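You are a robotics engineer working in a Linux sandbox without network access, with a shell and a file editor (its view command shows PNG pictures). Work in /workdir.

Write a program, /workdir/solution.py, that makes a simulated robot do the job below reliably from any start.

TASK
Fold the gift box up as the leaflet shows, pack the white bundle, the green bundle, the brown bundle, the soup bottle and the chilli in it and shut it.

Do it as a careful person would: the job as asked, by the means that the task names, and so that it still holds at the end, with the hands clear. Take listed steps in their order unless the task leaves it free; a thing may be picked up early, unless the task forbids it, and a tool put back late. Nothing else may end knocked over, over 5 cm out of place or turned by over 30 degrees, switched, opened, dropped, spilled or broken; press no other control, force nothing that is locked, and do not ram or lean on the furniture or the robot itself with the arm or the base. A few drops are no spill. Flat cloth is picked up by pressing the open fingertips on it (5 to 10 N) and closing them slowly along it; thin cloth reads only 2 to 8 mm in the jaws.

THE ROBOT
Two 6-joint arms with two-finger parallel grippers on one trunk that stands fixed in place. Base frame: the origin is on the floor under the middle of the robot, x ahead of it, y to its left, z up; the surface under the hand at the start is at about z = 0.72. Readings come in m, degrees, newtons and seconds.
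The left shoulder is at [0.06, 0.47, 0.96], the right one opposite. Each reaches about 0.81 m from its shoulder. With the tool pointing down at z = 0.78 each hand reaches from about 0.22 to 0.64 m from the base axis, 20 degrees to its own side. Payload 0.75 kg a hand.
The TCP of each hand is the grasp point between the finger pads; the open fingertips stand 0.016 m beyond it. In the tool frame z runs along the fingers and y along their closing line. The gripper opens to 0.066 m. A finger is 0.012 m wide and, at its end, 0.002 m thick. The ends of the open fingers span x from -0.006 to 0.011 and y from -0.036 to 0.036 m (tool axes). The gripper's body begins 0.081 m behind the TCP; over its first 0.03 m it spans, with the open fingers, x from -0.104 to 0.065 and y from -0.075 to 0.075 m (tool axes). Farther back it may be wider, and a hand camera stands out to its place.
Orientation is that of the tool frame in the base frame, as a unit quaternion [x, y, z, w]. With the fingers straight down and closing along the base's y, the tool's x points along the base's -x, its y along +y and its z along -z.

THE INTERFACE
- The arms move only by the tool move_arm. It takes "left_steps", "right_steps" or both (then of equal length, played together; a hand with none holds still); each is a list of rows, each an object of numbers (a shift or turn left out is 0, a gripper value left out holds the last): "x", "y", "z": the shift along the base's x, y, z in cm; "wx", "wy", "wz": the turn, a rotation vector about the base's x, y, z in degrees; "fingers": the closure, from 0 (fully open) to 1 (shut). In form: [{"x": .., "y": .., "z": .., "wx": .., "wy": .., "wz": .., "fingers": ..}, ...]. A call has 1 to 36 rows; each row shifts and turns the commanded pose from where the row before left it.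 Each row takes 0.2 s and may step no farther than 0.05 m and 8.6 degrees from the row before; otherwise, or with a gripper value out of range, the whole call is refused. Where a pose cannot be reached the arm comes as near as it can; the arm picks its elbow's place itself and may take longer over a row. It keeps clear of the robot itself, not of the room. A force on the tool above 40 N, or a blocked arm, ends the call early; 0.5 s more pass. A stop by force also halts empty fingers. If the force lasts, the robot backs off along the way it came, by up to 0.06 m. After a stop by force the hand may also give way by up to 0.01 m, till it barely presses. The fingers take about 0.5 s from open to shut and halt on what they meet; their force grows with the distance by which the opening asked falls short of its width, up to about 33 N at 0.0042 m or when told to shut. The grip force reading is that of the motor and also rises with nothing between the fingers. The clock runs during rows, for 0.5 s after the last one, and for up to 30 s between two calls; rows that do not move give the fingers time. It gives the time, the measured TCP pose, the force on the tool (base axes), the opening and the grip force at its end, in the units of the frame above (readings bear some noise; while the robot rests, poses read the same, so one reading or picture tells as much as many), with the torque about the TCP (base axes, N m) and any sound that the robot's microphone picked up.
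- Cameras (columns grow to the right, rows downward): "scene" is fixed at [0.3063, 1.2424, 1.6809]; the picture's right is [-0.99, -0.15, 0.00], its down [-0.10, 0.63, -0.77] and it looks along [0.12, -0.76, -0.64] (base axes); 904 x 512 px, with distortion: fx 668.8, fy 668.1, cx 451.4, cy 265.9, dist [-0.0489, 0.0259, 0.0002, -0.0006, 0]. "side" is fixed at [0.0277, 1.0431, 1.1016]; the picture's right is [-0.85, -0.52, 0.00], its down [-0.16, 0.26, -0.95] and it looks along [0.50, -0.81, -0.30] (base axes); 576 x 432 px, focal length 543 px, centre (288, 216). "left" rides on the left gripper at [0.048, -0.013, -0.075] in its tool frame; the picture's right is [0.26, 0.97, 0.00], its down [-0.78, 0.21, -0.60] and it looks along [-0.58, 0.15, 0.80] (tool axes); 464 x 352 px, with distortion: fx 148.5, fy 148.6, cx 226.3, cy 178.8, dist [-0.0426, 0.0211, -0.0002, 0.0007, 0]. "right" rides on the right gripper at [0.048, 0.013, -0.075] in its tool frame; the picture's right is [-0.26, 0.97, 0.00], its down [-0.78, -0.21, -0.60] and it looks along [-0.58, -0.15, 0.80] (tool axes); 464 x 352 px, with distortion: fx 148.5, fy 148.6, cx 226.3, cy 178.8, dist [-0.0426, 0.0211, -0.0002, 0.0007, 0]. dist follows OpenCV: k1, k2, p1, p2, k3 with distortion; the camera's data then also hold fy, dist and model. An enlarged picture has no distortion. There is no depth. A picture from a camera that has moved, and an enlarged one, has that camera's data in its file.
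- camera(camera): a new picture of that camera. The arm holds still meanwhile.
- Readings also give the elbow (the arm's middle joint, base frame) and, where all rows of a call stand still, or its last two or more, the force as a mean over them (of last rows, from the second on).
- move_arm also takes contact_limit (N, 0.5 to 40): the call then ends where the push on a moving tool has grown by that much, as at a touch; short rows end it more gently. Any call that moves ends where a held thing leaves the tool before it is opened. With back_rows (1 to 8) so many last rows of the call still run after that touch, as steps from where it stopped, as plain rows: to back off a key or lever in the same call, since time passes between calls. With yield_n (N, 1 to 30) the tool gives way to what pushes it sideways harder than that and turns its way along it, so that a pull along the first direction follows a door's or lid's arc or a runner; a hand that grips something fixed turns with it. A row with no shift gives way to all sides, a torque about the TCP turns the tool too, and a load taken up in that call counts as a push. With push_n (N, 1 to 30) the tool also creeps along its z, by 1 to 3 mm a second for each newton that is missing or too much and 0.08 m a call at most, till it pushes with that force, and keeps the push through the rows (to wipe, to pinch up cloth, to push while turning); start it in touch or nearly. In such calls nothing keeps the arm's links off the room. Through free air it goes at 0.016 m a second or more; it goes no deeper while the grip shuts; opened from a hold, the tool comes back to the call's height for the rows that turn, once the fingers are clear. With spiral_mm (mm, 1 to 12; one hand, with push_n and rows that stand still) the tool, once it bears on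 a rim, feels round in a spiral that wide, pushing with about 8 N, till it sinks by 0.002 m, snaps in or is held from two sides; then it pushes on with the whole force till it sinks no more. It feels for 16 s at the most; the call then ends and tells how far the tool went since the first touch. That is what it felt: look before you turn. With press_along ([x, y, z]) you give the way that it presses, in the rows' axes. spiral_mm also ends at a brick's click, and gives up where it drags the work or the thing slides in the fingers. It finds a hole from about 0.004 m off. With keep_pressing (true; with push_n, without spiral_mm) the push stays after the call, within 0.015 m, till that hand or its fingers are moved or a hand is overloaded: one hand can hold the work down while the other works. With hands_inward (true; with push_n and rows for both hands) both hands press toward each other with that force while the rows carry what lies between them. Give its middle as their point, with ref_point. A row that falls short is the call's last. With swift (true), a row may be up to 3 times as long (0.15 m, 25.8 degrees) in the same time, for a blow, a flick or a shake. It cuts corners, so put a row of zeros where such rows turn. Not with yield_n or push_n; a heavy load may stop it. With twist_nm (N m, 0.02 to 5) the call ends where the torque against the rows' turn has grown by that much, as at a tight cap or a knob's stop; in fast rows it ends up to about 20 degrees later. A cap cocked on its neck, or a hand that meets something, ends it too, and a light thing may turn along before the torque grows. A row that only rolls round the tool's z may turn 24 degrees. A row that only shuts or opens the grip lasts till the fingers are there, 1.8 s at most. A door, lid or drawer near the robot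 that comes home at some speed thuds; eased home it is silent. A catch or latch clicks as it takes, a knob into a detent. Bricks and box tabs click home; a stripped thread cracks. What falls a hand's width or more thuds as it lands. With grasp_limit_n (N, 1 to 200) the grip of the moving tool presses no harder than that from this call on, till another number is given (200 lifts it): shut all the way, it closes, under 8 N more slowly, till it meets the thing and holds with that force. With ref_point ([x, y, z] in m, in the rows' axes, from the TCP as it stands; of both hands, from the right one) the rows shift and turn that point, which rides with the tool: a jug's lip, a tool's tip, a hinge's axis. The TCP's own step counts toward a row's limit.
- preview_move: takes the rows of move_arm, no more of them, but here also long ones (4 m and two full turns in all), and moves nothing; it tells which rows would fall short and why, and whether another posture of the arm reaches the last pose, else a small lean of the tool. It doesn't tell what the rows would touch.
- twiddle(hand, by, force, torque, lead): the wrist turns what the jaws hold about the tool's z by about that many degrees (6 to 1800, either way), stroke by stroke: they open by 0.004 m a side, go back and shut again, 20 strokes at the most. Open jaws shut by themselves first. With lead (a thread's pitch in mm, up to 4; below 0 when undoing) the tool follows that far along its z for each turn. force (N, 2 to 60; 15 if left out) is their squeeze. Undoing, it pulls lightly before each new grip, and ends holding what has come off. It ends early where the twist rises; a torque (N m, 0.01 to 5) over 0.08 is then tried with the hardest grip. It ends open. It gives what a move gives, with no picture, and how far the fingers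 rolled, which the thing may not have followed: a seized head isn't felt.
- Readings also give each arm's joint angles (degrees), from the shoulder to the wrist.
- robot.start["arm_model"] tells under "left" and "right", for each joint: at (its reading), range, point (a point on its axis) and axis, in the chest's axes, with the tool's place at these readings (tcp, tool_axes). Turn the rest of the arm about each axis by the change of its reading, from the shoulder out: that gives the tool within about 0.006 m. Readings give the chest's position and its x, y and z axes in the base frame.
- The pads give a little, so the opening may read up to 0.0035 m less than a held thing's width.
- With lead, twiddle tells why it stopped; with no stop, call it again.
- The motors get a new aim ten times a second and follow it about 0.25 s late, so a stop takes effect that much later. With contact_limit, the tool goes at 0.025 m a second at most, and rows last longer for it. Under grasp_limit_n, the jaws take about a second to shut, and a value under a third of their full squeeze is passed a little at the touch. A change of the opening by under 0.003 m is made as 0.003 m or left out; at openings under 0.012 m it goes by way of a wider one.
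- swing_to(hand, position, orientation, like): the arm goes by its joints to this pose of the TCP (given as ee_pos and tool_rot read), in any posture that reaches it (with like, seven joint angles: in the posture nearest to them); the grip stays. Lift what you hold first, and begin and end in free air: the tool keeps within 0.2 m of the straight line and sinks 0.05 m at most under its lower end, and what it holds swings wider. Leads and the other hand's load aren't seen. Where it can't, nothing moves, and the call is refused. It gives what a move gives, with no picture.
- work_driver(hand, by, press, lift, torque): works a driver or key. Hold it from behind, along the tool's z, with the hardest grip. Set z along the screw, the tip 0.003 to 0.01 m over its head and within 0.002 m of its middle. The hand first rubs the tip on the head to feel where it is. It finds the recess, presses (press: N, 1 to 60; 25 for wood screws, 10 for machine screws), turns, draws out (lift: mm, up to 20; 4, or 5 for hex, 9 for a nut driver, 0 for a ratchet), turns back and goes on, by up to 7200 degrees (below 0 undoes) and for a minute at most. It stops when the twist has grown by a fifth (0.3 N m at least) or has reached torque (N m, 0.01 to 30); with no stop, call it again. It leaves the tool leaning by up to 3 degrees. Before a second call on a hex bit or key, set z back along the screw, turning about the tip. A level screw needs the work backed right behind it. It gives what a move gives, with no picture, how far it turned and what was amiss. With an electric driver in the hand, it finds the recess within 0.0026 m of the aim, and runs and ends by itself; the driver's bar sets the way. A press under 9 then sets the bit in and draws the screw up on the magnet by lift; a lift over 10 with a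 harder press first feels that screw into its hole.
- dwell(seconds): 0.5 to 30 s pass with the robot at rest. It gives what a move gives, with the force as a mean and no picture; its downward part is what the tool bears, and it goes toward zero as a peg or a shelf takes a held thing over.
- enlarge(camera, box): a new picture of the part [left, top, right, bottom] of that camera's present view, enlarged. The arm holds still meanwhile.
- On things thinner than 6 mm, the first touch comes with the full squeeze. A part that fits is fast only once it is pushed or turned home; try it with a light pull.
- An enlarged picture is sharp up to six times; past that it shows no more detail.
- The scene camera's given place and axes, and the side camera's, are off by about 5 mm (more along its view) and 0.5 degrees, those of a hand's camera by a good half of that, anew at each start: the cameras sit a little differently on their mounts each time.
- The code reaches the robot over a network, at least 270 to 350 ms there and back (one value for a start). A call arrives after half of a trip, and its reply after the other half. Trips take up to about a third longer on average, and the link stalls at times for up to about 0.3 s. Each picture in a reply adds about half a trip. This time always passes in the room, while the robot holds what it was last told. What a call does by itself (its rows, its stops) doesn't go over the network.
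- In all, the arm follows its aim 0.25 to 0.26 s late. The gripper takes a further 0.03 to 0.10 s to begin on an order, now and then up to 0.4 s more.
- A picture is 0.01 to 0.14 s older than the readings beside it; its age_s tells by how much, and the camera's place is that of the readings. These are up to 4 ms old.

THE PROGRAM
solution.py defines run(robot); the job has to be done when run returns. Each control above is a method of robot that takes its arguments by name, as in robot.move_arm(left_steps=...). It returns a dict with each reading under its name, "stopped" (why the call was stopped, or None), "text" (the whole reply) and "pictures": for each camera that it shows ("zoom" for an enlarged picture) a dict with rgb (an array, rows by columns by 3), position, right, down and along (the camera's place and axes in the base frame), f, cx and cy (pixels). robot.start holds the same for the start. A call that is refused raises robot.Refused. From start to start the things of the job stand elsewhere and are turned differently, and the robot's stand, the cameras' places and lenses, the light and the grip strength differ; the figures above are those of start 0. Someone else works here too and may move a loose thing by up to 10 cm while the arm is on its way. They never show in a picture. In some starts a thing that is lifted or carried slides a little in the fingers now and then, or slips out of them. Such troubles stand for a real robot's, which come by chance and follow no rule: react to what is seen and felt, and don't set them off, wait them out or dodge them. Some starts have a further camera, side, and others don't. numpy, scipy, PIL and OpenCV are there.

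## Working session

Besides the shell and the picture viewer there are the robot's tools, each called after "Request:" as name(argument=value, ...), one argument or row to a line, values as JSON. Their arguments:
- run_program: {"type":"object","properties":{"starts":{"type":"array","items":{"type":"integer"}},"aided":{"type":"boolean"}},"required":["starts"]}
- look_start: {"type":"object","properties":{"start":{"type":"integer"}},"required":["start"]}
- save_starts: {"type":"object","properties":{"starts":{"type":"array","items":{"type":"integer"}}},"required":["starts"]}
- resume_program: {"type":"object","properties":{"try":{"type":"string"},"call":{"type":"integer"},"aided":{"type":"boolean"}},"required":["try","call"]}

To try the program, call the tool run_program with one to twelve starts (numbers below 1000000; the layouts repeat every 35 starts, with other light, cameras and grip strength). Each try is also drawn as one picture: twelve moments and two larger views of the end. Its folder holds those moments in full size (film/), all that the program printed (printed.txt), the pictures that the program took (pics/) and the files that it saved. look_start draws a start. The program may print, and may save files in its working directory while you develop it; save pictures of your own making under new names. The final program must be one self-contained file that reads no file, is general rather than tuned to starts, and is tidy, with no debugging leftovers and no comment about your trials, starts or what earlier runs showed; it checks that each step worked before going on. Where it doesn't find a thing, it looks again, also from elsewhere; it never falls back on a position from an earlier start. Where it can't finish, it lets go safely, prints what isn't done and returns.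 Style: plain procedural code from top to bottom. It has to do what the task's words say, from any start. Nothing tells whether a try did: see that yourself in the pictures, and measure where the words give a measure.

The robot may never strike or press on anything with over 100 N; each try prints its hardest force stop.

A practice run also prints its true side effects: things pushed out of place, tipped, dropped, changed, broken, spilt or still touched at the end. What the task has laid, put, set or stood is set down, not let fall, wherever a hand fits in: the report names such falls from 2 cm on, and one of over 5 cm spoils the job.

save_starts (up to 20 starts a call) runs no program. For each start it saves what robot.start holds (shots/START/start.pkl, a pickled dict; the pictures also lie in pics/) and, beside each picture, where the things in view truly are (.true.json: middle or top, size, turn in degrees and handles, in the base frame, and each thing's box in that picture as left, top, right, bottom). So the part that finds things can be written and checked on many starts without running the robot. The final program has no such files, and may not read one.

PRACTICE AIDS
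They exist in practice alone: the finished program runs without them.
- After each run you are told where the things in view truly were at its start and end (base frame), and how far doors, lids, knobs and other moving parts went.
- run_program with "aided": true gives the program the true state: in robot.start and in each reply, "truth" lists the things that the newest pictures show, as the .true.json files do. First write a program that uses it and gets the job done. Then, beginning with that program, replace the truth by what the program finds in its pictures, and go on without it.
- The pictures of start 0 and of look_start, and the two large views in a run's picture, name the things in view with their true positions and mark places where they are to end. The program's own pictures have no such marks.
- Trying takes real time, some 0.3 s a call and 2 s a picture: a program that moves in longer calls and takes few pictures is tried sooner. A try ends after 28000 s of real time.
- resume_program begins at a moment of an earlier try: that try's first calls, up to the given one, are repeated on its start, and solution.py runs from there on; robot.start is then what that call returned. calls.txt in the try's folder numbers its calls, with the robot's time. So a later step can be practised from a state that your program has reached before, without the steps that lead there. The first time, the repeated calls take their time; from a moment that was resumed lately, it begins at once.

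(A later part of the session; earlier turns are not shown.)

```bash
cd /workdir && cut -c1-150 runs/100_start24011/out.txt | grep -v " plan \|aim_into_:4" | head -150
```

```text
== pack_things 712 t1667
715 look_at_t:7 spot white bundle [ 5.6 -1.8  1. ] 0.27@0
719 take:8 R(-47 -485 7.9) e(-1 -1 -1) f(0 1 3) w22.7 [402,-60,1,t0] Ba15 Li24 Fl45 FBE83 FW92 NBE84 NW92
723 aim_into_:2 see r 60/0.90 [ 1.9 -1.3  0.3] FBE66/83
726 set_down:10 R(1 -40 12.4) e(1 2 0) f(0 0 -1) w29.8 [402,-64,1,t0] Fr90 To80 In99 FS89 FFE90 NS90 NFE90
730 look_at_t:7 spot white bundle [3.6 1.2 1. ] 0.30@0
732 bring:43 see r 103/1.00 [ 2.8 -1.2  0.3] FBE66/83
735 look_at_t:7 spot white bundle [3.6 0.7 1. ] 0.30@8
739 take:8 R(2 -39 8.2) e(3 -1 -1) f(-1 0 1) w22.7 [402,-69,1,t0]
743 aim_into_:2 see r 56/0.88 [ 2.  -1.1  0.8] FBE66/83
746 set_down:10 R(1 -40 14.1) e(1 2 2) f(0 0 -2) w29.4 [402,-72,1,t0]
750 look_at_t:7 spot white bundle [4.1 0.7 1. ] 0.30@8
752 bring:43 see r 103/0.99 [ 2.9 -1.6  0.5] FBE66/83
755 look_at_t:7 spot green bundle [ 5.6 -1.3  0.5] 0.26@0
759 take:8 R(13 -477 8.5) e(1 -2 -1) f(0 0 1) w22.7 [401,-75,1,t0] Li26
763 aim_into_:2 see r 58/0.92 [ 2.6 -1.9  0.2] FBE66/83
766 set_down:10 R(1 -11 12.2) e(1 2 0) f(0 0 -1) w29.8 
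770 look_at_t:7 spot green bundle [ 3.6 -0.8  0. ] 0.24@0
772 bring:43 see r 94/1.00 [ 3.  -1.9  0.6] FBE66/83
775 look_at_t:7 spot green bundle [ 3.6 -0.8  0. ] 0.24@0
779 take:8 R(0 -10 8.6) e(1 3 0) f(0 -1 1) w22.7 
783 aim_into_:2 see r 56/0.90 [ 2.7 -2.1  0.4] FBE66/83
786 set_down:10 R(-1 -12 12.0) e(-1 1 0) f(0 0 0) w29.8 
790 look_at_t:7 spot green bundle [ 2.6 -0.3  0.5] 0.23@0
792 bring:43 see r 94/1.00 [ 2.7 -1.9  0.5] FBE66/83
796 look_at_t:7 spot brown bundle [ 5.1 -1.3  0.5] 0.30@8
800 take:8 R(-110 -472 7.6) e(-1 -2 -1) f(0 1 6) w22.7 
804 aim_into_:2 see r 59/0.92 [ 2.4 -1.8  0.5] FBE66/83 Ba29/15
807 set_down:10 R(0 16 12.0) e(0 0 0) f(0 0 0) w29.8 
811 look_at_t:7 spot brown bundle [ 3.6 -2.3  0. ] 0.30@8
813 bring:43 see r 88/1.00 [ 2.1 -2.4  0.3] FBE66/83 Ba28/15
816 look_at_t:7 spot brown bundle [ 3.1 -2.3  0. ] 0.30@8
820 take:8 R(2 15 9.5) e(2 1 1) f(0 0 -1) w22.7 
824 aim_into_:2 see r 58/0.95 [ 2.6 -1.9  0.5] FBE66/83 Ba29/15
827 set_down:10 R(5 18 11.7) e(5 2 0) f(-1 -1 0) w29.8 
831 look_at_t:7 spot brown bundle [ 2.6 -1.8  0.5] 0.30@8
833 bring:43 see r 87/0.99 [ 2.2 -2.4  0.3] FBE66/83 Ba29/15
836 look_at_t:7 spot soup bottle [2.9 1.2 0. ] 0.29@1
840 take:8 R(119 -429 8.0) e(0 0 -1) f(-1 0 2) w31.7 
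844 aim_into_:2 see r 49/0.88 [ 2.3 -1.9  0.6] FBE66/83 Ba29/15
847 set_down:10 R(29 53 12.8) e(1 2 1) f(0 0 0) w38.7 FBE80
851 look_at_t:7 spot soup bottle [ 2.1 -1.3  0. ] 0.21@6
853 bring:43 see r 85/1.00 [ 2.3 -2.   0.8] FBE76/79 Ba24/15
856 look_at_t:7 spot soup bottle [ 0.1 -0.8  1. ] 0.24@6
860 take:8 R(33 54 8.3) e(2 3 -1) f(0 0 -1) w31.7 FBE78
864 aim_into_:2 see r 77/1.00 [ 2.5 -1.5  0.2] NBE81/84 FBE74/78 FW89/92
867 set_down:10 R(30 52 11.9) e(2 1 0) f(0 0 0) w38.7 
871 look_at_t:7 spot soup bottle [ 0.1 -0.3  1. ] 0.26@6
873 bring:43 see r 97/0.99 [ 2.9 -1.8  0.6] NBE79/84 FBE74/78 Ba21/15
877 look_at_t:7 spot chilli [ 3.5 -0.3  0. ] 0.19@3
881 take:8 R(80 -477 9.2) e(2 -2 0) f(-1 0 0) w34.9 
885 aim_into_:2 see r 96/0.91 [ 2.6 -0.9  0.2] NBE79/84 NW79/92 Ba22/15
888 set_down:10 R(-52 52 13.3) e(1 1 1) f(0 0 -1) w41.9 
892 look_at_t:7 spot chilli [ 0.5 -1.3  0. ] 0.20@3
894 bring:43 see r 128/0.99 [ 2.9 -0.2  0.5] NBE79/84 NW78/92 Ba22/15
897 look_at_t:7 spot chilli [ 1.5 -0.3  0. ] 0.20@3
901 take:8 R(-45 48 8.3) e(6 -1 -1) f(-2 -1 2) w33.9 [400,-73,0,t0] Ba14 NBE79
905 aim_into_:2 see r 51/1.00 [2.6 1.1 0.5] NW80/92 Ba32/14
908 set_down:10 R(-54 53 10.7) e(-1 2 -1) f(0 0 1) w41.0 
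912 look_at_t:7 spot chilli [1.5 0.7 0. ] 0.20@3
914 bring:43 see r 122/1.00 [ 2.6  1.9 -0. ] Ba33/14
white bundle [ -1. -48.  -1.] 0.733
green bundle [ -1. -23. 179.] 0.733
brown bundle [ 0. 13. -1.] 0.733
soup bottle [ 30.  51. 180.] 0.735
chilli [-53.  54.   0.] 0.736
== shut_lid 914 t2011
918 hold_wall:4 see r 137/0.99 [2.2 0.4 0.2] Fl59/45
920 hold_wall:6 R(-1 -81 55.0) e(-1 0 1) f(1 1 -5) w0.0 [401,-72,0,t0]
921 hold_wall:8 R(0 -81 54.8) e(1 0 1) f(-1 -1 -18) w0.0 
924 push_lid_:9 L(8 71 86.0) e(8 -2 17) f(-3 0 -7) w64.6 [401,-73,0,t0] Ba90 Li44 FBE91 FFE91 NBE91 NFE91
925 lower_lid:2 L(6 60 78.1) e(6 -1 10) f(0 -2 -8) w65.6 Ba89 Li47 FBE90 NBE90
926 lower_lid:5 L(6 59 78.0) e(6 -2 10) f(-1 -1 -8) w65.3 
927 lower_lid:5 L(6 59 78.1) e(6 -2 10) f(-1 -1 -10) w65.6 Ba90
928 lower_lid:5 L(6 58 78.0) e(6 -3 10) f(-2 0 -12) w65.3 Li46
929 lower_lid:5 L(6 58 77.9) e(6 -3 10) f(-2 0 -14) w65.0 
930 lower_lid:5 L(6 58 77.7) e(6 -3 10) f(-2 0 -16) w64.6 
931 lower_lid:5 L(6 58 77.6) e(6 -2 10) f(-1 0 -17) w64.3 
TROUBLE 931 Trouble("the lid's wings did not go in") shut_lid:1570 push_lid_over:1524 
932 let_go:4 L(6 58 78.3) e(0 -1 2) f(0 0 -1) w65.9 
933 let_go:6 L(6 58 78.3) e(0 0 0) f(0 0 0) w65.9 
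936 let_go:4 R(1 -82 54.9) e(0 0 1) f(1 1 -2) w0.0 [402,-73,0,t0] FBE86 FFE90 NS89 NBE86 NFE90
937 let_go:6 R(2 -81 54.8) e(1 0 0) f(-1 -1 0) w15.0 
== shut_lid 939 t2067
943 hold_wall:4 see r 123/0.99 [1.3 0.6 0.9] NBE79/86 FBE79/86
945 hold_wall:6 R(0 -82 54.8) e(0 -1 1) f(0 1 -5) w0.0 [402,-72,0,t0]
946 hold_wall:8 R(1 -82 54.7) e(0 1 1) f(0 0 -18) w0.0 
949 push_lid_:9 L(-6 71 64.7) e(-6 -1 -4) f(1 -3 0) w65.9 Li44 FBE90 FFE91 NBE90 NFE91
950 lower_lid:2 L(-6 59 61.7) e(-6 -1 -6) f(-1 0 2) w65.9 Li58
951 lower_lid:2 L(-6 60 62.6) e(-6 -1 -5) f(-1 2 3) w65.9 
952 push_lid_:16 R(2 -82 55.3) e(1 0 2) f(1 1 -1) w0.0 FFE90 NFE90
954 lower_lid:2 L(0 59 62.1) e(0 2 -3) f(-1 1 0) w65.9 Li62
956 bend:1 R(3 -61 102.9) e(3 -4 1) f(2 5 -2) w0.0 [404,-71,1,t0] Ba85 Li72 Fl86 FBE89 NBE89
957 lower_lid:2 L(1 61 60.2) e(1 3 -5) f(0 -2 1) w65.9 Fl88
958 bend:1 R(5 -59 103.8) e(5 -3 2) f(1 6 -2) w0.0 Li71 Fl94
959 lower_lid:2 L(1 61 60.2) e(1 3 -5) f(0 -3 1) w65.9 Fl95
960 bend:1 R(2 -58 95.5) e(2 0 1) f(1 6 -1) w0.0 Fl105
961 lower_lid:2 L(1 60 60.8) e(1 3 -3) f(0 -3 -1) w65.9 Ba86 Li70 Fl109
962 bend:1 R(0 -57 88.5) e(0 4 2) f(1 5 -2) w0.0 Li72 Fl111
963 lower_lid:2 L(2 59 60.8) e(2 2 -1) f(0 -2 -1) w65.9 Ba87 Li71 Fl114
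964 bend:1 R(-1 -58 81.4) e(-1 4 1) f(0 3 -1) w0.0 Ba86 Li73 Fl113
965 lower_lid:2 L(2 58 60.3) e(2 2 -1) f(-1 -1 -2) w65.6 Ba88 Li72 Fl115
966 bend:1 R(-2 -61 75.4) e(-2 3 0) f(1 2 0) w0.0 Ba87 Li75 Fl109
967 lower_lid:2 L(2 56 59.2) e(2 2 0) f(0 -2 -2) w65.6 Ba88 FBE90 NBE90
968 bend:1 R(0 -65 69.2) e(0 0 -1) f(1 1 1) w0.0 Ba87 Li78 Fl103 FBE89 NBE89
969 lower_lid:2 L(2 56 57.7) e(2 2 0) f(0 -1 -2) w65.9 Ba88 FBE90 NBE90
970 bend:1 R(1 -66 64.6) e(1 0 0) f(0 1 1) w0.0 Ba87 Li80 Fl100 FBE89
971 lower_lid:2 L(2 55 56.1) e(2 2 -1) f(0 0 -1) w65.9 Ba88 FBE90
972 tuck_flap:24 R(1 -87 69.1) e(1 1 1) f(1 1 -1) w0.0 Li82 Fl94
974 lower_lid:2 L(2 54 49.3) e(2 2 -1) f(0 -1 -4) w65.9 Ba90 Li92 NW91
DONE 983 t2195 {'x': 404, 'y': -71, 'yaw': 1, 'Fr': 90, 'To': 80, 'In': 99, 'Li': 93, 'Fl': 87, 'FFE': 90, 'NS': 90, 'NFE': 90, 'NW': 91, 'Ba': 87}
```

```bash
cd /workdir/src && sed -n '340,425p' e_fold.py
```

```text
    return on_lid(back, lid, 153.1) + rx(back + lid + flap) @ [0, along, above]


def raise_lid():
    """Pull the lid up by its flap, keeping it taut so that the bend goes into the back wall's crease."""
    def by_flap(back, along=22, taut=False):
        lean = max(34 - back, -11)
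        pull = taut * rx(back) @ [0, np.interp(back, [0, 60], [3, 7]), 1]
        return at(on_flap(back, 0, 90 - back - lean, along) + [-50, 0, 0], pointing(0, 0, lean), push=pull)

    hold("right", (-50, 12), pointing(0, 0, -20), 0, 22)
    start = state["box"].get("back", 0)
    swing("left", dict(by_flap(start, 110), width=42))
    move("left", by_flap(start, 80), by_flap(start))
    grip("left", 0, 25)
    for back in np.linspace(start, 74, 4)[1:]:
        work("left", *[by_flap(angle, taut=True) for angle in np.linspace(start, back, 6)], step=15)
        require(0.7 < opening("left") < 8, "the lid's flap is not in the fingers")
        state["loose"], state["box"]["back"], start = LID_PANELS, 0.55 * (back - 20), back
    wait(15)
    work("left", *map(by_flap, np.linspace(74, 32, 8)), step=15)
    grip("left", 55)
    move("left", by_flap(32, 100))
    rest("left")
    rise("right", 130)


def astride(lid, push, v=BEHIND_BACK, z=45):
    """The left hand with one fingertip behind the back wall, at v and z, and the other on the lid."""
    R = pointing(0, 0, 92.7 - 0.9 * lid)
    return at([0, v, z] - OPEN * R[:, 1], R, OPEN, -OPEN / 2, push)


def felt_lid():
    """The lid's angle, from the left finger that bears on it."""
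    upper, lower = finger("left", -OPEN / 2), finger("left", OPEN / 2)
    return 89.5 - np.degrees(np.arctan2(upper[2] - WALL_TOP, lower[1] - 2 - upper[1]))


def lower_lid(lid, down, ahead):
    """Rock the left hand till the lid has this angle, pressing harder while it lags. Gives that force."""
    work("left", astride(lid, (0, -ahead, -down)), turn=3)
    while felt_lid() < lid - 2.5 and down < 13:
        down += 2
        work("left", astride(lid, (0, -ahead, -down)))
    return down


def push_lid_over():
    """Hold the box by its front wall, get under the lid and push it up and half over the box."""
    R, low = pointing(0, 0, -36), pointing(0, 0, 68)
    hold_wall_top("right", 0, -81, R, 18)
    if length(box_frame()[1][:2] - LID_STATION[:2]) > 30:
        drag("right", [(*LID_STATION[:2], state["box"]["yaw"])], 4)
        hold_wall_top("right", 0, -81, R, 18)
    swing("left", at((0, 380, 130), pointing(0, 0, 30), 0))
    move("left", at((0, 350, 50), low), at((0, 250, 50), low))
    work("left", at((0, 229, 86), low), at((0, 179, 141), low, OPEN, -OPEN / 2),
         astride(27, (0, -1, 0), 165, 42), astride(27, (0, -2, 0), 110, 42), astride(27, (0, -3, -1), z=38),
         step=12)
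    require(finger("left", OPEN / 2)[1] < BEHIND_BACK + 12, "the back wall did not come up")
    lower_lid(54, 2, 2)
    require(felt_lid() > 49, "the lid's wings did not go in")
    lower_lid(54, 2, 0)
    press("right", 0)
    move("right", at((0, -85, 66), R), at((0, -160, 90), R))


def tuck_flap():
    """Lower the lid step by step, while the right hand bends the flap in past the front wall."""
    R, force = pointing(0, 0, -35), 2

    def bending(lid, flap, force):
        point = on_flap(89, lid, flap, np.interp(lid, [70, 80], [28, 19]), -3)
        point[1] += np.clip(finger("left", OPEN / 2)[1] - BEHIND_BACK, -3, 6)
        return at(point, R, push=(0, force, 0))

    def bend(*aims):
        work("right", *aims, step=5)
        return np.clip(force + 0.4 * (in_box_frame(aims[-1]["p"]) - finger("right"))[1], 1, 7)

    lower_lid(62, 2, 0)
    move("right", at((0, -160, 170), R), bending(55, 0, 0))
    force = bend(*[bending(62, flap, force * (flap > 70)) for flap in np.linspace(0, 110, 12)])
    for flap in (110, 119, 128):
        down = lower_lid(62, 2, force / 2)
```

```bash
cd /workdir/src && ./mk && cd .. && diff solution.py tmp/final_099.py; md5sum solution.py; awk 'length>120' solution.py | wc -l; python3 -m pyflakes solution.py 2>&1 | head; cp solution.py tmp/final_101.py; rm -rf tmp/src_101; cp -r src tmp/src_101
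python3 - <<'E'
L=[0,2,3,4,6,8,11,12,14,15,16,18,19,20,21,22,25,26,27,28,29,32,34]
S=[next(s for s in range(37000+1000*i,38000+1000*i) if s%35==l) for i,l in enumerate(L[1::2]+L[0::2])]
print(S[:11],S[11:])
E
```

```text
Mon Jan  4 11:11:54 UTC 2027
994,1000d993
< def still_holds(hand, name):
<     held = opening(hand) > 10
<     if not held:
<         print(f"The {name} slipped from the fingers.")
<     return held
< 
< 
1015c1008
<     return still_holds(hand, name)
---
>     return opening(hand) > 10
1018,1019c1011
< def set_down(hand, name, place, pitch, floor):
<     """Lower the thing and let go of it. Tells whether it stayed in the hand till it was down."""
---
> def set_down(hand, place, pitch, floor):
1023,1024c1015
<     held = still_holds(hand, name)
<     if held:
---
>     if opening(hand) > 10:
1026,1027d1016
<         held = still_holds(hand, name)
<     if held:
1030d1018
<     return held
1060,1064c1048
<     """Put the thing into the box, or else out of the way within easy reach of the right hand.
< 
<     A thing that has slipped into the box is taken up again, if it can be, and set down anew.
<     """
<     laid = False
---
>     """Put the thing into the box, or else out of the way within easy reach of the right hand."""
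1066c1050
<         if pack and (laid or tries > 5) and is_packed(name, 1 + tries / 12):
---
>         if pack and tries and is_packed(name, 1 + tries / 12):
1084,1087c1068
<         if abs(turned) > 8 or strain(hand, (x, y), R) == np.inf:
<             continue
<         laid = False
<         if not take(hand, name, R, 5 if cramped else 10):
---
>         if abs(turned) > 8 or strain(hand, (x, y), R) == np.inf or not take(hand, name, R, 5 if cramped else 10):
1093c1074
<             laid = set_down(hand, name, place, pitch, 2 * HALF_CARD if into_box else 0)
---
>             set_down(hand, place, pitch, 2 * HALF_CARD if into_box else 0)
1097c1078
<             set_down(hand, name, (x, y, heading + turned), pitch, 0)
---
>             set_down(hand, (x, y, heading + turned), pitch, 0)
b430b29c227c12e22966fca85f40dfc8  solution.py
0
python3.13: No module named pyflakes
[37032, 38014, 39033, 40017, 41000, 42018, 43000, 44017, 45001, 46018, 47002] [48020, 49003, 50021, 51006, 52024, 53006, 54024, 55006, 56025, 57007, 58024, 59009]
```

Request:
run_program(
  starts=[26041,37032,38014,39033,40017,41000,42018,43000,44017,45001,46018,47002],
)

```text
start 26041: the program ran to its end; ended at 1859 s after 798 calls; force stops 0; side effects: none; picture: runs/101_start26041/film.png
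truly, at the start (base frame, m): gift box middle [0.391, 0.119, 0.721], turned 34.0 degrees; white bundle middle [0.344, -0.133, 0.73], turned -35.0 degrees; gift box inside top [0.39, 0.12, 0.723], turned 34.0 degrees; green bundle middle [0.52, -0.347, 0.73], turned 162.0 degrees; brown bundle middle [0.357, -0.35, 0.73], turned -126.0 degrees; soup bottle middle [0.595, -0.113, 0.732], turned -170.0 degrees; chilli middle [0.611, -0.191, 0.733], turned -2.0 degrees; gift box left side middle [0.285, 0.047, 0.721], turned to 0.0 degrees (shut 90.0, open 0.0); gift box left front ear middle [0.346, -0.042, 0.721], turned to -0.0 degrees (shut 90.0, open 0.0); gift box front wall middle [0.452, 0.03, 0.721], turned to -0.0 degrees (shut 90.0, open 0.0); gift box wall top middle [0.469, 0.005, 0.721], turned to -0.0 degrees (shut 90.0, open 0.0); gift box inner wall middle [0.486, -0.019, 0.721], turned to -0.0 degrees (shut 90.0, open 0.0); gift box left back ear middle [0.225, 0.135, 0.721], turned to 0.0 degrees (shut 90.0, open 0.0); gift box back wall middle [0.33, 0.208, 0.721], turned to -0.0 degrees (shut 90.0, open 0.0); gift box right side middle [0.497, 0.191, 0.721], turned to 0.0 degrees (shut 90.0, open 0.0); gift box right front ear middle [0.557, 0.102, 0.721], turned to -0.0 degrees (shut 90.0, open 0.0)
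truly, at the end (base frame, m): gift box middle [0.401, -0.06, 0.721], turned -1.0 degrees; white bundle middle [0.399, -0.106, 0.733], turned -1.0 degrees; gift box inside top [0.401, -0.058, 0.723], turned -1.0 degrees; green bundle middle [0.399, -0.078, 0.733], turned 179.0 degrees; brown bundle middle [0.4, -0.047, 0.733], turned -1.0 degrees; soup bottle middle [0.431, -0.011, 0.735], turned 180.0 degrees; chilli middle [0.351, -0.007, 0.736], turned 145.0 degrees; gift box wall top middle [0.399, -0.138, 0.775], turned to 87.7 degrees (shut 90.0, open 0.0); gift box front wall middle [0.399, -0.142, 0.748], turned to 89.5 degrees (shut 90.0, open 0.0); gift box left front ear middle [0.327, -0.136, 0.748], turned to 89.6 degrees (shut 90.0, open 0.0); gift box inner wall middle [0.399, -0.134, 0.749], turned to 91.5 degrees (shut 90.0, open 0.0); gift box lid flap middle [0.399, -0.13, 0.746], turned to 85.5 degrees (shut 90.0, open 0.0); gift box right front ear middle [0.471, -0.14, 0.748], turned to 89.6 degrees (shut 90.0, open 0.0); gift box lid middle [0.401, -0.053, 0.771], turned to 94.3 degrees (shut 90.0, open 0.0); gift box left side middle [0.299, -0.057, 0.748], turned to 89.8 degrees (shut 90.0, open 0.0); gift box left lid wing middle [0.304, -0.053, 0.751], turned to 91.1 degrees (shut 90.0, open 0.0)
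truly, parts that move: gift box left side turns from 90 (shut) to 0 (open) degrees: 0 at the start, 0 to 156.6 on the way, 89.8 at the end; gift box left front ear turns from 90 (shut) to 0 (open) degrees: -0 at the start, -64.8 to 156.4 on the way, 89.6 at the end; gift box front wall turns from 90 (shut) to 0 (open) degrees: -0 at the start, -0.1 to 90.5 on the way, 89.5 at the end; gift box wall top turns from 90 (shut) to 0 (open) degrees: -0 at the start, -0.2 to 97.9 on the way, 87.7 at the end; gift box inner wall turns from 90 (shut) to 0 (open) degrees: -0 at the start, -0 to 110.3 on the way, 91.5 at the end; gift box left back ear turns from 90 (shut) to 0 (open) degrees: 0 at the start, -64.8 to 158.9 on the way, 89.5 at the end; gift box back wall turns from 90 (shut) to 0 (open) degrees: -0 at the start, -0.7 to 90.5 on the way, 88.2 at the end; gift box right side turns from 90 (shut) to 0 (open) degrees: 0 at the start, 0 to 160.6 on the way, 89.6 at the end
The box is folded, packed and shut.

start 37032: the program ran to its end; ended at 1937 s after 840 calls; force stops 0; side effects: none; picture: runs/101_start37032/film.png
truly, at the start (base frame, m): gift box middle [0.309, 0.153, 0.721], turned 11.0 degrees; white bundle middle [0.321, -0.154, 0.73], turned -4.0 degrees; gift box inside top [0.309, 0.154, 0.723], turned 11.0 degrees; green bundle middle [0.528, -0.316, 0.73], turned -142.0 degrees; brown bundle middle [0.289, -0.232, 0.73], turned 11.0 degrees; soup bottle middle [0.495, -0.049, 0.732], turned -139.0 degrees; chilli middle [0.272, -0.36, 0.733], turned -158.0 degrees; gift box front wall middle [0.33, 0.046, 0.721], turned to -0.0 degrees (shut 90.0, open 0.0); gift box wall top middle [0.336, 0.017, 0.721], turned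 to -0.0 degrees (shut 90.0, open 0.0); gift box inner wall middle [0.341, -0.012, 0.721], turned to -0.0 degrees (shut 90.0, open 0.0); gift box right front ear middle [0.455, 0.072, 0.721], turned to -0.0 degrees (shut 90.0, open 0.0); gift box right side middle [0.435, 0.177, 0.721], turned to 0.0 degrees (shut 90.0, open 0.0); gift box left front ear middle [0.204, 0.022, 0.721], turned to -0.0 degrees (shut 90.0, open 0.0); gift box left side middle [0.183, 0.128, 0.721], turned to 0.0 degrees (shut 90.0, open 0.0); gift box back wall middle [0.288, 0.259, 0.721], turned to -0.0 degrees (shut 90.0, open 0.0); gift box right back ear middle [0.414, 0.283, 0.721], turned to 0.0 degrees (shut 90.0, open 0.0)
truly, at the end (base frame, m): gift box middle [0.393, -0.063, 0.721], turned 0.0 degrees; white bundle middle [0.394, -0.111, 0.733], turned -1.0 degrees; gift box inside top [0.393, -0.062, 0.723], turned 0.0 degrees; green bundle middle [0.394, -0.081, 0.733], turned 0.0 degrees; brown bundle middle [0.393, -0.053, 0.733], turned 179.0 degrees; soup bottle middle [0.422, -0.016, 0.735], turned 0.0 degrees; chilli middle [0.341, -0.014, 0.736], turned -99.0 degrees; gift box wall top middle [0.393, -0.142, 0.775], turned to 89.5 degrees (shut 90.0, open 0.0); gift box front wall middle [0.393, -0.145, 0.748], turned to 89.5 degrees (shut 90.0, open 0.0); gift box left front ear middle [0.321, -0.142, 0.748], turned to 89.6 degrees (shut 90.0, open 0.0); gift box inner wall middle [0.393, -0.138, 0.749], turned to 89.7 degrees (shut 90.0, open 0.0); gift box lid flap middle [0.393, -0.134, 0.751], turned to 86.8 degrees (shut 90.0, open 0.0); gift box right front ear middle [0.466, -0.142, 0.748], turned to 89.6 degrees (shut 90.0, open 0.0); gift box lid middle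 [0.393, -0.056, 0.774], turned to 93.0 degrees (shut 90.0, open 0.0); gift box left side middle [0.292, -0.063, 0.748], turned to 89.6 degrees (shut 90.0, open 0.0); gift box right lid wing middle [0.489, -0.059, 0.753], turned to 92.2 degrees (shut 90.0, open 0.0)
truly, parts that move: gift box front wall turns from 90 (shut) to 0 (open) degrees: -0 at the start, -0.1 to 90.5 on the way, 89.5 at the end; gift box wall top turns from 90 (shut) to 0 (open) degrees: -0 at the start, -0.2 to 97.7 on the way, 89.5 at the end; gift box inner wall turns from 90 (shut) to 0 (open) degrees: -0 at the start, -0 to 110 on the way, 89.7 at the end; gift box right front ear turns from 90 (shut) to 0 (open) degrees: -0 at the start, -77 to 156.9 on the way, 89.6 at the end; gift box right side turns from 90 (shut) to 0 (open) degrees: 0 at the start, 0 to 160.5 on the way, 89.6 at the end; gift box left front ear turns from 90 (shut) to 0 (open) degrees: -0 at the start, -64.6 to 157.3 on the way, 89.6 at the end; gift box left side turns from 90 (shut) to 0 (open) degrees: 0 at the start, 0 to 156.6 on the way, 89.6 at the end; gift box back wall turns from 90 (shut) to 0 (open) degrees: -0 at the start, -1 to 90.5 on the way, 87.7 at the end
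The box is folded, packed and shut.

start 38014: the program ran to its end; ended at 1811 s after 764 calls; force stops 0; side effects: none; picture: runs/101_start38014/film.png
truly, at the start (base frame, m): gift box middle [0.382, 0.235, 0.721], turned 6.0 degrees; white bundle middle [0.452, -0.033, 0.73], turned -3.0 degrees; gift box inside top [0.382, 0.236, 0.723], turned 6.0 degrees; green bundle middle [0.329, -0.1, 0.73], turned 1.0 degrees; brown bundle middle [0.402, -0.261, 0.73], turned 103.0 degrees; soup bottle middle [0.558, -0.122, 0.732], turned 160.0 degrees; chilli middle [0.477, -0.279, 0.733], turned -151.0 degrees; gift box wall top middle [0.397, 0.097, 0.721], turned to -0.0 degrees (shut 90.0, open 0.0); gift box front wall middle [0.394, 0.127, 0.721], turned to -0.0 degrees (shut 90.0, open 0.0); gift box left front ear middle [0.267, 0.113, 0.721], turned to -0.0 degrees (shut 90.0, open 0.0); gift box inner wall middle [0.401, 0.068, 0.721], turned to -0.0 degrees (shut 90.0, open 0.0); gift box left side middle [0.255, 0.22, 0.721], turned to 0.0 degrees (shut 90.0, open 0.0); gift box right front ear middle [0.521, 0.142, 0.721], turned to -0.0 degrees (shut 90.0, open 0.0); gift box right side middle [0.509, 0.249, 0.721], turned to 0.0 degrees (shut 90.0, open 0.0); gift box back wall middle [0.37, 0.342, 0.721], turned to -0.0 degrees (shut 90.0, open 0.0); gift box left back ear middle [0.243, 0.327, 0.721], turned to 0.0 degrees (shut 90.0, open 0.0)
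truly, at the end (base frame, m): gift box middle [0.401, -0.065, 0.721], turned -1.0 degrees; white bundle middle [0.399, -0.114, 0.733], turned 1.0 degrees; gift box inside top [0.401, -0.063, 0.723], turned -1.0 degrees; green bundle middle [0.397, -0.081, 0.733], turned 180.0 degrees; brown bundle middle [0.399, -0.052, 0.733], turned 178.0 degrees; soup bottle middle [0.431, -0.018, 0.735], turned 180.0 degrees; chilli middle [0.348, -0.012, 0.736], turned -94.0 degrees; gift box wall top middle [0.399, -0.143, 0.775], turned to 87.6 degrees (shut 90.0, open 0.0); gift box front wall middle [0.399, -0.147, 0.748], turned to 89.5 degrees (shut 90.0, open 0.0); gift box left front ear middle [0.327, -0.142, 0.748], turned to 89.6 degrees (shut 90.0, open 0.0); gift box inner wall middle [0.399, -0.139, 0.749], turned to 91.7 degrees (shut 90.0, open 0.0); gift box lid flap middle [0.399, -0.136, 0.746], turned to 87.6 degrees (shut 90.0, open 0.0); gift box right front ear middle [0.472, -0.144, 0.748], turned to 89.6 degrees (shut 90.0, open 0.0); gift box lid middle [0.401, -0.06, 0.771], turned to 92.6 degrees (shut 90.0, open 0.0); gift box left lid wing middle [0.304, -0.06, 0.751], turned to 91.8 degrees (shut 90.0, open 0.0); gift box left side middle [0.299, -0.063, 0.748], turned to 89.8 degrees (shut 90.0, open 0.0)
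truly, parts that move: gift box wall top turns from 90 (shut) to 0 (open) degrees: -0 at the start, -0.2 to 96.9 on the way, 87.6 at the end; gift box front wall turns from 90 (shut) to 0 (open) degrees: -0 at the start, -0.1 to 90.5 on the way, 89.5 at the end; gift box left front ear turns from 90 (shut) to 0 (open) degrees: -0 at the start, -54.9 to 157 on the way, 89.6 at the end; gift box inner wall turns from 90 (shut) to 0 (open) degrees: -0 at the start, -0 to 110.7 on the way, 91.7 at the end; gift box left side turns from 90 (shut) to 0 (open) degrees: 0 at the start, 0 to 153.6 on the way, 89.8 at the end; gift box right front ear turns from 90 (shut) to 0 (open) degrees: -0 at the start, -77.4 to 156.3 on the way, 89.6 at the end; gift box right side turns from 90 (shut) to 0 (open) degrees: 0 at the start, 0 to 160.6 on the way, 89.4 at the end; gift box back wall turns from 90 (shut) to 0 (open) degrees: -0 at the start, -1.1 to 90.5 on the way, 89.9 at the end
The box is folded, packed and shut.

start 39033: the program ran to its end; ended at 1897 s after 815 calls; force stops 0; side effects: none; picture: runs/101_start39033/film.png
truly, at the start (base frame, m): gift box middle [0.403, 0.135, 0.721], turned -14.0 degrees; white bundle middle [0.651, -0.158, 0.73], turned 1.0 degrees; gift box inside top [0.403, 0.137, 0.723], turned -14.0 degrees; green bundle middle [0.363, -0.097, 0.73], turned 5.0 degrees; brown bundle middle [0.292, -0.243, 0.73], turned -85.0 degrees; soup bottle middle [0.568, -0.072, 0.732], turned 10.0 degrees; chilli middle [0.394, -0.284, 0.733], turned -145.0 degrees; gift box left side middle [0.278, 0.166, 0.721], turned to 0.0 degrees (shut 90.0, open 0.0); gift box left front ear middle [0.252, 0.062, 0.721],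 turned to -0.0 degrees (shut 90.0, open 0.0); gift box front wall middle [0.376, 0.03, 0.721], turned to -0.0 degrees (shut 90.0, open 0.0); gift box wall top middle [0.369, 0.001, 0.721], turned to -0.0 degrees (shut 90.0, open 0.0); gift box left back ear middle [0.305, 0.27, 0.721], turned to 0.0 degrees (shut 90.0, open 0.0); gift box back wall middle [0.429, 0.24, 0.721], turned to -0.0 degrees (shut 90.0, open 0.0); gift box inner wall middle [0.362, -0.027, 0.721], turned to -0.0 degrees (shut 90.0, open 0.0); gift box right side middle [0.527, 0.104, 0.721], turned to 0.0 degrees (shut 90.0, open 0.0); gift box right front ear middle [0.501, 0.0, 0.721], turned to -0.0 degrees (shut 90.0, open 0.0)
truly, at the end (base frame, m): gift box middle [0.406, -0.058, 0.721], turned -2.0 degrees; white bundle middle [0.403, -0.105, 0.733], turned 178.0 degrees; gift box inside top [0.406, -0.056, 0.723], turned -2.0 degrees; green bundle middle [0.405, -0.08, 0.733], turned 179.0 degrees; brown bundle middle [0.407, -0.046, 0.733], turned -1.0 degrees; soup bottle middle [0.433, -0.01, 0.735], turned -2.0 degrees; chilli middle [0.354, -0.002, 0.736], turned -86.0 degrees; gift box wall top middle [0.403, -0.136, 0.775], turned to 89.9 degrees (shut 90.0, open 0.0); gift box front wall middle [0.403, -0.14, 0.748], turned to 89.5 degrees (shut 90.0, open 0.0); gift box lid flap middle [0.403, -0.128, 0.754], turned to 87.7 degrees (shut 90.0, open 0.0); gift box left front ear middle [0.331, -0.134, 0.748], turned to 89.6 degrees (shut 90.0, open 0.0); gift box inner wall middle [0.403, -0.132, 0.748], turned to 89.3 degrees (shut 90.0, open 0.0); gift box right front ear middle [0.476, -0.138, 0.748], turned to 89.6 degrees (shut 90.0, open 0.0); gift box lid middle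 [0.406, -0.051, 0.775], turned to 91.9 degrees (shut 90.0, open 0.0); gift box left lid wing middle [0.31, -0.051, 0.755], turned to 92.7 degrees (shut 90.0, open 0.0); gift box left side middle [0.304, -0.055, 0.748], turned to 89.5 degrees (shut 90.0, open 0.0)
truly, parts that move: gift box left side turns from 90 (shut) to 0 (open) degrees: 0 at the start, 0 to 158.1 on the way, 89.5 at the end; gift box left front ear turns from 90 (shut) to 0 (open) degrees: -0 at the start, -69.5 to 154.7 on the way, 89.6 at the end; gift box front wall turns from 90 (shut) to 0 (open) degrees: -0 at the start, -0.1 to 90.5 on the way, 89.5 at the end; gift box wall top turns from 90 (shut) to 0 (open) degrees: -0 at the start, -0.2 to 97.9 on the way, 89.9 at the end; gift box left back ear turns from 90 (shut) to 0 (open) degrees: 0 at the start, -69.5 to 157.8 on the way, 89.5 at the end; gift box back wall turns from 90 (shut) to 0 (open) degrees: -0 at the start, -0.7 to 90.5 on the way, 87.6 at the end; gift box inner wall turns from 90 (shut) to 0 (open) degrees: -0 at the start, -0 to 109.4 on the way, 89.3 at the end; gift box right side turns from 90 (shut) to 0 (open) degrees: 0 at the start, 0 to 160.6 on the way, 89.5 at the end
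The box is folded, packed and shut.

start 40017: the program ran to its end; ended at 1847 s after 781 calls; force stops 0; side effects: none; picture: runs/101_start40017/film.png
truly, at the start (base frame, m): gift box middle [0.347, 0.157, 0.721], turned 0.0 degrees; white bundle middle [0.444, -0.057, 0.73], turned -170.0 degrees; gift box inside top [0.347, 0.159, 0.723], turned 0.0 degrees; green bundle middle [0.339, -0.143, 0.73], turned -20.0 degrees; brown bundle middle [0.516, -0.283, 0.73], turned 161.0 degrees; soup bottle middle [0.634, -0.091, 0.732], turned 38.0 degrees; chilli middle [0.518, -0.149, 0.733], turned -58.0 degrees; gift box front wall middle [0.346, 0.049, 0.721], turned to -0.0 degrees (shut 90.0, open 0.0); gift box wall top middle [0.346, 0.019, 0.721], turned to -0.0 degrees (shut 90.0, open 0.0); gift box left side middle [0.219, 0.158, 0.721], turned to 0.0 degrees (shut 90.0, open 0.0); gift box back wall middle [0.347, 0.265, 0.721], turned to -0.0 degrees (shut 90.0, open 0.0); gift box left front ear middle [0.218, 0.05, 0.721], turned to -0.0 degrees (shut 90.0, open 0.0); gift box inner wall middle [0.346, -0.01, 0.721], turned to -0.0 degrees (shut 90.0, open 0.0); gift box right side middle [0.475, 0.157, 0.721], turned to 0.0 degrees (shut 90.0, open 0.0); gift box right front ear middle [0.474, 0.049, 0.721], turned to -0.0 degrees (shut 90.0, open 0.0); gift box left back ear middle [0.219, 0.265, 0.721], turned to 0.0 degrees (shut 90.0, open 0.0)
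truly, at the end (base frame, m): gift box middle [0.404, -0.065, 0.721], turned -2.0 degrees; white bundle middle [0.401, -0.111, 0.733], turned -2.0 degrees; gift box inside top [0.404, -0.063, 0.723], turned -2.0 degrees; green bundle middle [0.4, -0.083, 0.733], turned -2.0 degrees; brown bundle middle [0.403, -0.052, 0.733], turned 177.0 degrees; soup bottle middle [0.433, -0.017, 0.735], turned -2.0 degrees; chilli middle [0.353, -0.012, 0.736], turned 0.0 degrees; gift box wall top middle [0.4, -0.143, 0.775], turned to 87.3 degrees (shut 90.0, open 0.0); gift box front wall middle [0.4, -0.147, 0.748], turned to 89.5 degrees (shut 90.0, open 0.0); gift box inner wall middle [0.4, -0.14, 0.749], turned to 91.9 degrees (shut 90.0, open 0.0); gift box left front ear middle [0.328, -0.14, 0.748], turned to 89.6 degrees (shut 90.0, open 0.0); gift box lid flap middle [0.401, -0.136, 0.746], turned to 88.3 degrees (shut 90.0, open 0.0); gift box right front ear middle [0.473, -0.146, 0.748], turned to 89.6 degrees (shut 90.0, open 0.0); gift box lid middle [0.404, -0.06, 0.771], turned to 92.0 degrees (shut 90.0, open 0.0); gift box left lid wing middle [0.308, -0.059, 0.751], turned to 92.6 degrees (shut 90.0, open 0.0); gift box left side middle [0.302, -0.061, 0.748], turned to 89.5 degrees (shut 90.0, open 0.0)
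truly, parts that move: gift box front wall turns from 90 (shut) to 0 (open) degrees: -0 at the start, -0.1 to 90.5 on the way, 89.5 at the end; gift box wall top turns from 90 (shut) to 0 (open) degrees: -0 at the start, -0.1 to 97.2 on the way, 87.3 at the end; gift box left side turns from 90 (shut) to 0 (open) degrees: 0 at the start, 0 to 150.1 on the way, 89.5 at the end; gift box back wall turns from 90 (shut) to 0 (open) degrees: -0 at the start, -0 to 90.5 on the way, 90.3 at the end; gift box left front ear turns from 90 (shut) to 0 (open) degrees: -0 at the start, -41.9 to 154.3 on the way, 89.6 at the end; gift box inner wall turns from 90 (shut) to 0 (open) degrees: -0 at the start, -0 to 109.3 on the way, 91.9 at the end; gift box right side turns from 90 (shut) to 0 (open) degrees: 0 at the start, 0 to 160.5 on the way, 89.5 at the end; gift box right front ear turns from 90 (shut) to 0 (open) degrees: -0 at the start, -77 to 154.4 on the way, 89.6 at the end
The box is folded, packed and shut.

start 41000: the program ran to its end; ended at 1945 s after 845 calls; force stops 0; side effects: none; picture: runs/101_start41000/film.png
truly, at the start (base frame, m): gift box middle [0.42, 0.267, 0.721], turned 4.0 degrees; white bundle middle [0.402, -0.018, 0.73], turned -1.0 degrees; gift box inside top [0.42, 0.269, 0.723], turned 4.0 degrees; green bundle middle [0.333, -0.115, 0.73], turned 10.0 degrees; brown bundle middle [0.437, -0.28, 0.73], turned 95.0 degrees; soup bottle middle [0.552, -0.156, 0.732], turned 3.0 degrees; chilli middle [0.533, 0.023, 0.733], turned 29.0 degrees; gift box front wall middle [0.427, 0.159, 0.721], turned to -0.0 degrees (shut 90.0, open 0.0); gift box left front ear middle [0.3, 0.151, 0.721], turned to -0.0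 degrees (shut 90.0, open 0.0); gift box wall top middle [0.429, 0.129, 0.721], turned to -0.0 degrees (shut 90.0, open 0.0); gift box left side middle [0.292, 0.258, 0.721], turned to 0.0 degrees (shut 90.0, open 0.0); gift box inner wall middle [0.431, 0.1, 0.721], turned to -0.0 degrees (shut 90.0, open 0.0); gift box back wall middle [0.412, 0.375, 0.721], turned to -0.0 degrees (shut 90.0, open 0.0); gift box right front ear middle [0.555, 0.169, 0.721], turned to -0.0 degrees (shut 90.0, open 0.0); gift box left back ear middle [0.285, 0.366, 0.721], turned to 0.0 degrees (shut 90.0, open 0.0); gift box right side middle [0.548, 0.276, 0.721], turned to 0.0 degrees (shut 90.0, open 0.0)
truly, at the end (base frame, m): gift box middle [0.4, -0.07, 0.721], turned -1.0 degrees; white bundle middle [0.401, -0.115, 0.733], turned 0.0 degrees; gift box inside top [0.4, -0.069, 0.723], turned -1.0 degrees; green bundle middle [0.403, -0.086, 0.733], turned 179.0 degrees; brown bundle middle [0.401, -0.057, 0.733], turned 178.0 degrees; soup bottle middle [0.433, -0.023, 0.735], turned 179.0 degrees; chilli middle [0.348, -0.019, 0.736], turned -32.0 degrees; gift box wall top middle [0.398, -0.149, 0.775], turned to 84.7 degrees (shut 90.0, open 0.0); gift box left front ear middle [0.326, -0.147, 0.748], turned to 89.6 degrees (shut 90.0, open 0.0); gift box front wall middle [0.398, -0.152, 0.748], turned to 89.5 degrees (shut 90.0, open 0.0); gift box inner wall middle [0.398, -0.145, 0.749], turned to 94.5 degrees (shut 90.0, open 0.0); gift box lid flap middle [0.399, -0.141, 0.747], turned to 88.0 degrees (shut 90.0, open 0.0); gift box right front ear middle [0.471, -0.15, 0.748], turned to 89.6 degrees (shut 90.0, open 0.0); gift box lid middle [0.4, -0.065, 0.772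], turned to 92.1 degrees (shut 90.0, open 0.0); gift box left lid wing middle [0.303, -0.066, 0.751], turned to 91.8 degrees (shut 90.0, open 0.0); gift box left side middle [0.298, -0.069, 0.748], turned to 89.5 degrees (shut 90.0, open 0.0)
truly, parts that move: gift box front wall turns from 90 (shut) to 0 (open) degrees: -0 at the start, -0.1 to 90.5 on the way, 89.5 at the end; gift box left front ear turns from 90 (shut) to 0 (open) degrees: -0 at the start, -65.9 to 155.7 on the way, 89.6 at the end; gift box wall top turns from 90 (shut) to 0 (open) degrees: -0 at the start, -0.2 to 97.4 on the way, 84.7 at the end; gift box left side turns from 90 (shut) to 0 (open) degrees: 0 at the start, 0 to 157 on the way, 89.5 at the end; gift box inner wall turns from 90 (shut) to 0 (open) degrees: -0 at the start, -0 to 109.1 on the way, 94.5 at the end; gift box back wall turns from 90 (shut) to 0 (open) degrees: -0 at the start, -0.6 to 90.5 on the way, 89.9 at the end; gift box right front ear turns from 90 (shut) to 0 (open) degrees: -0 at the start, -76.8 to 155.8 on the way, 89.6 at the end; gift box left back ear turns from 90 (shut) to 0 (open) degrees: 0 at the start, -65.8 to 156.9 on the way, 89.6 at the end
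The box is folded, packed and shut.

start 42018: the program ran to its end; ended at 1699 s after 728 calls; force stops 0; side effects: none; picture: runs/101_start42018/film.png
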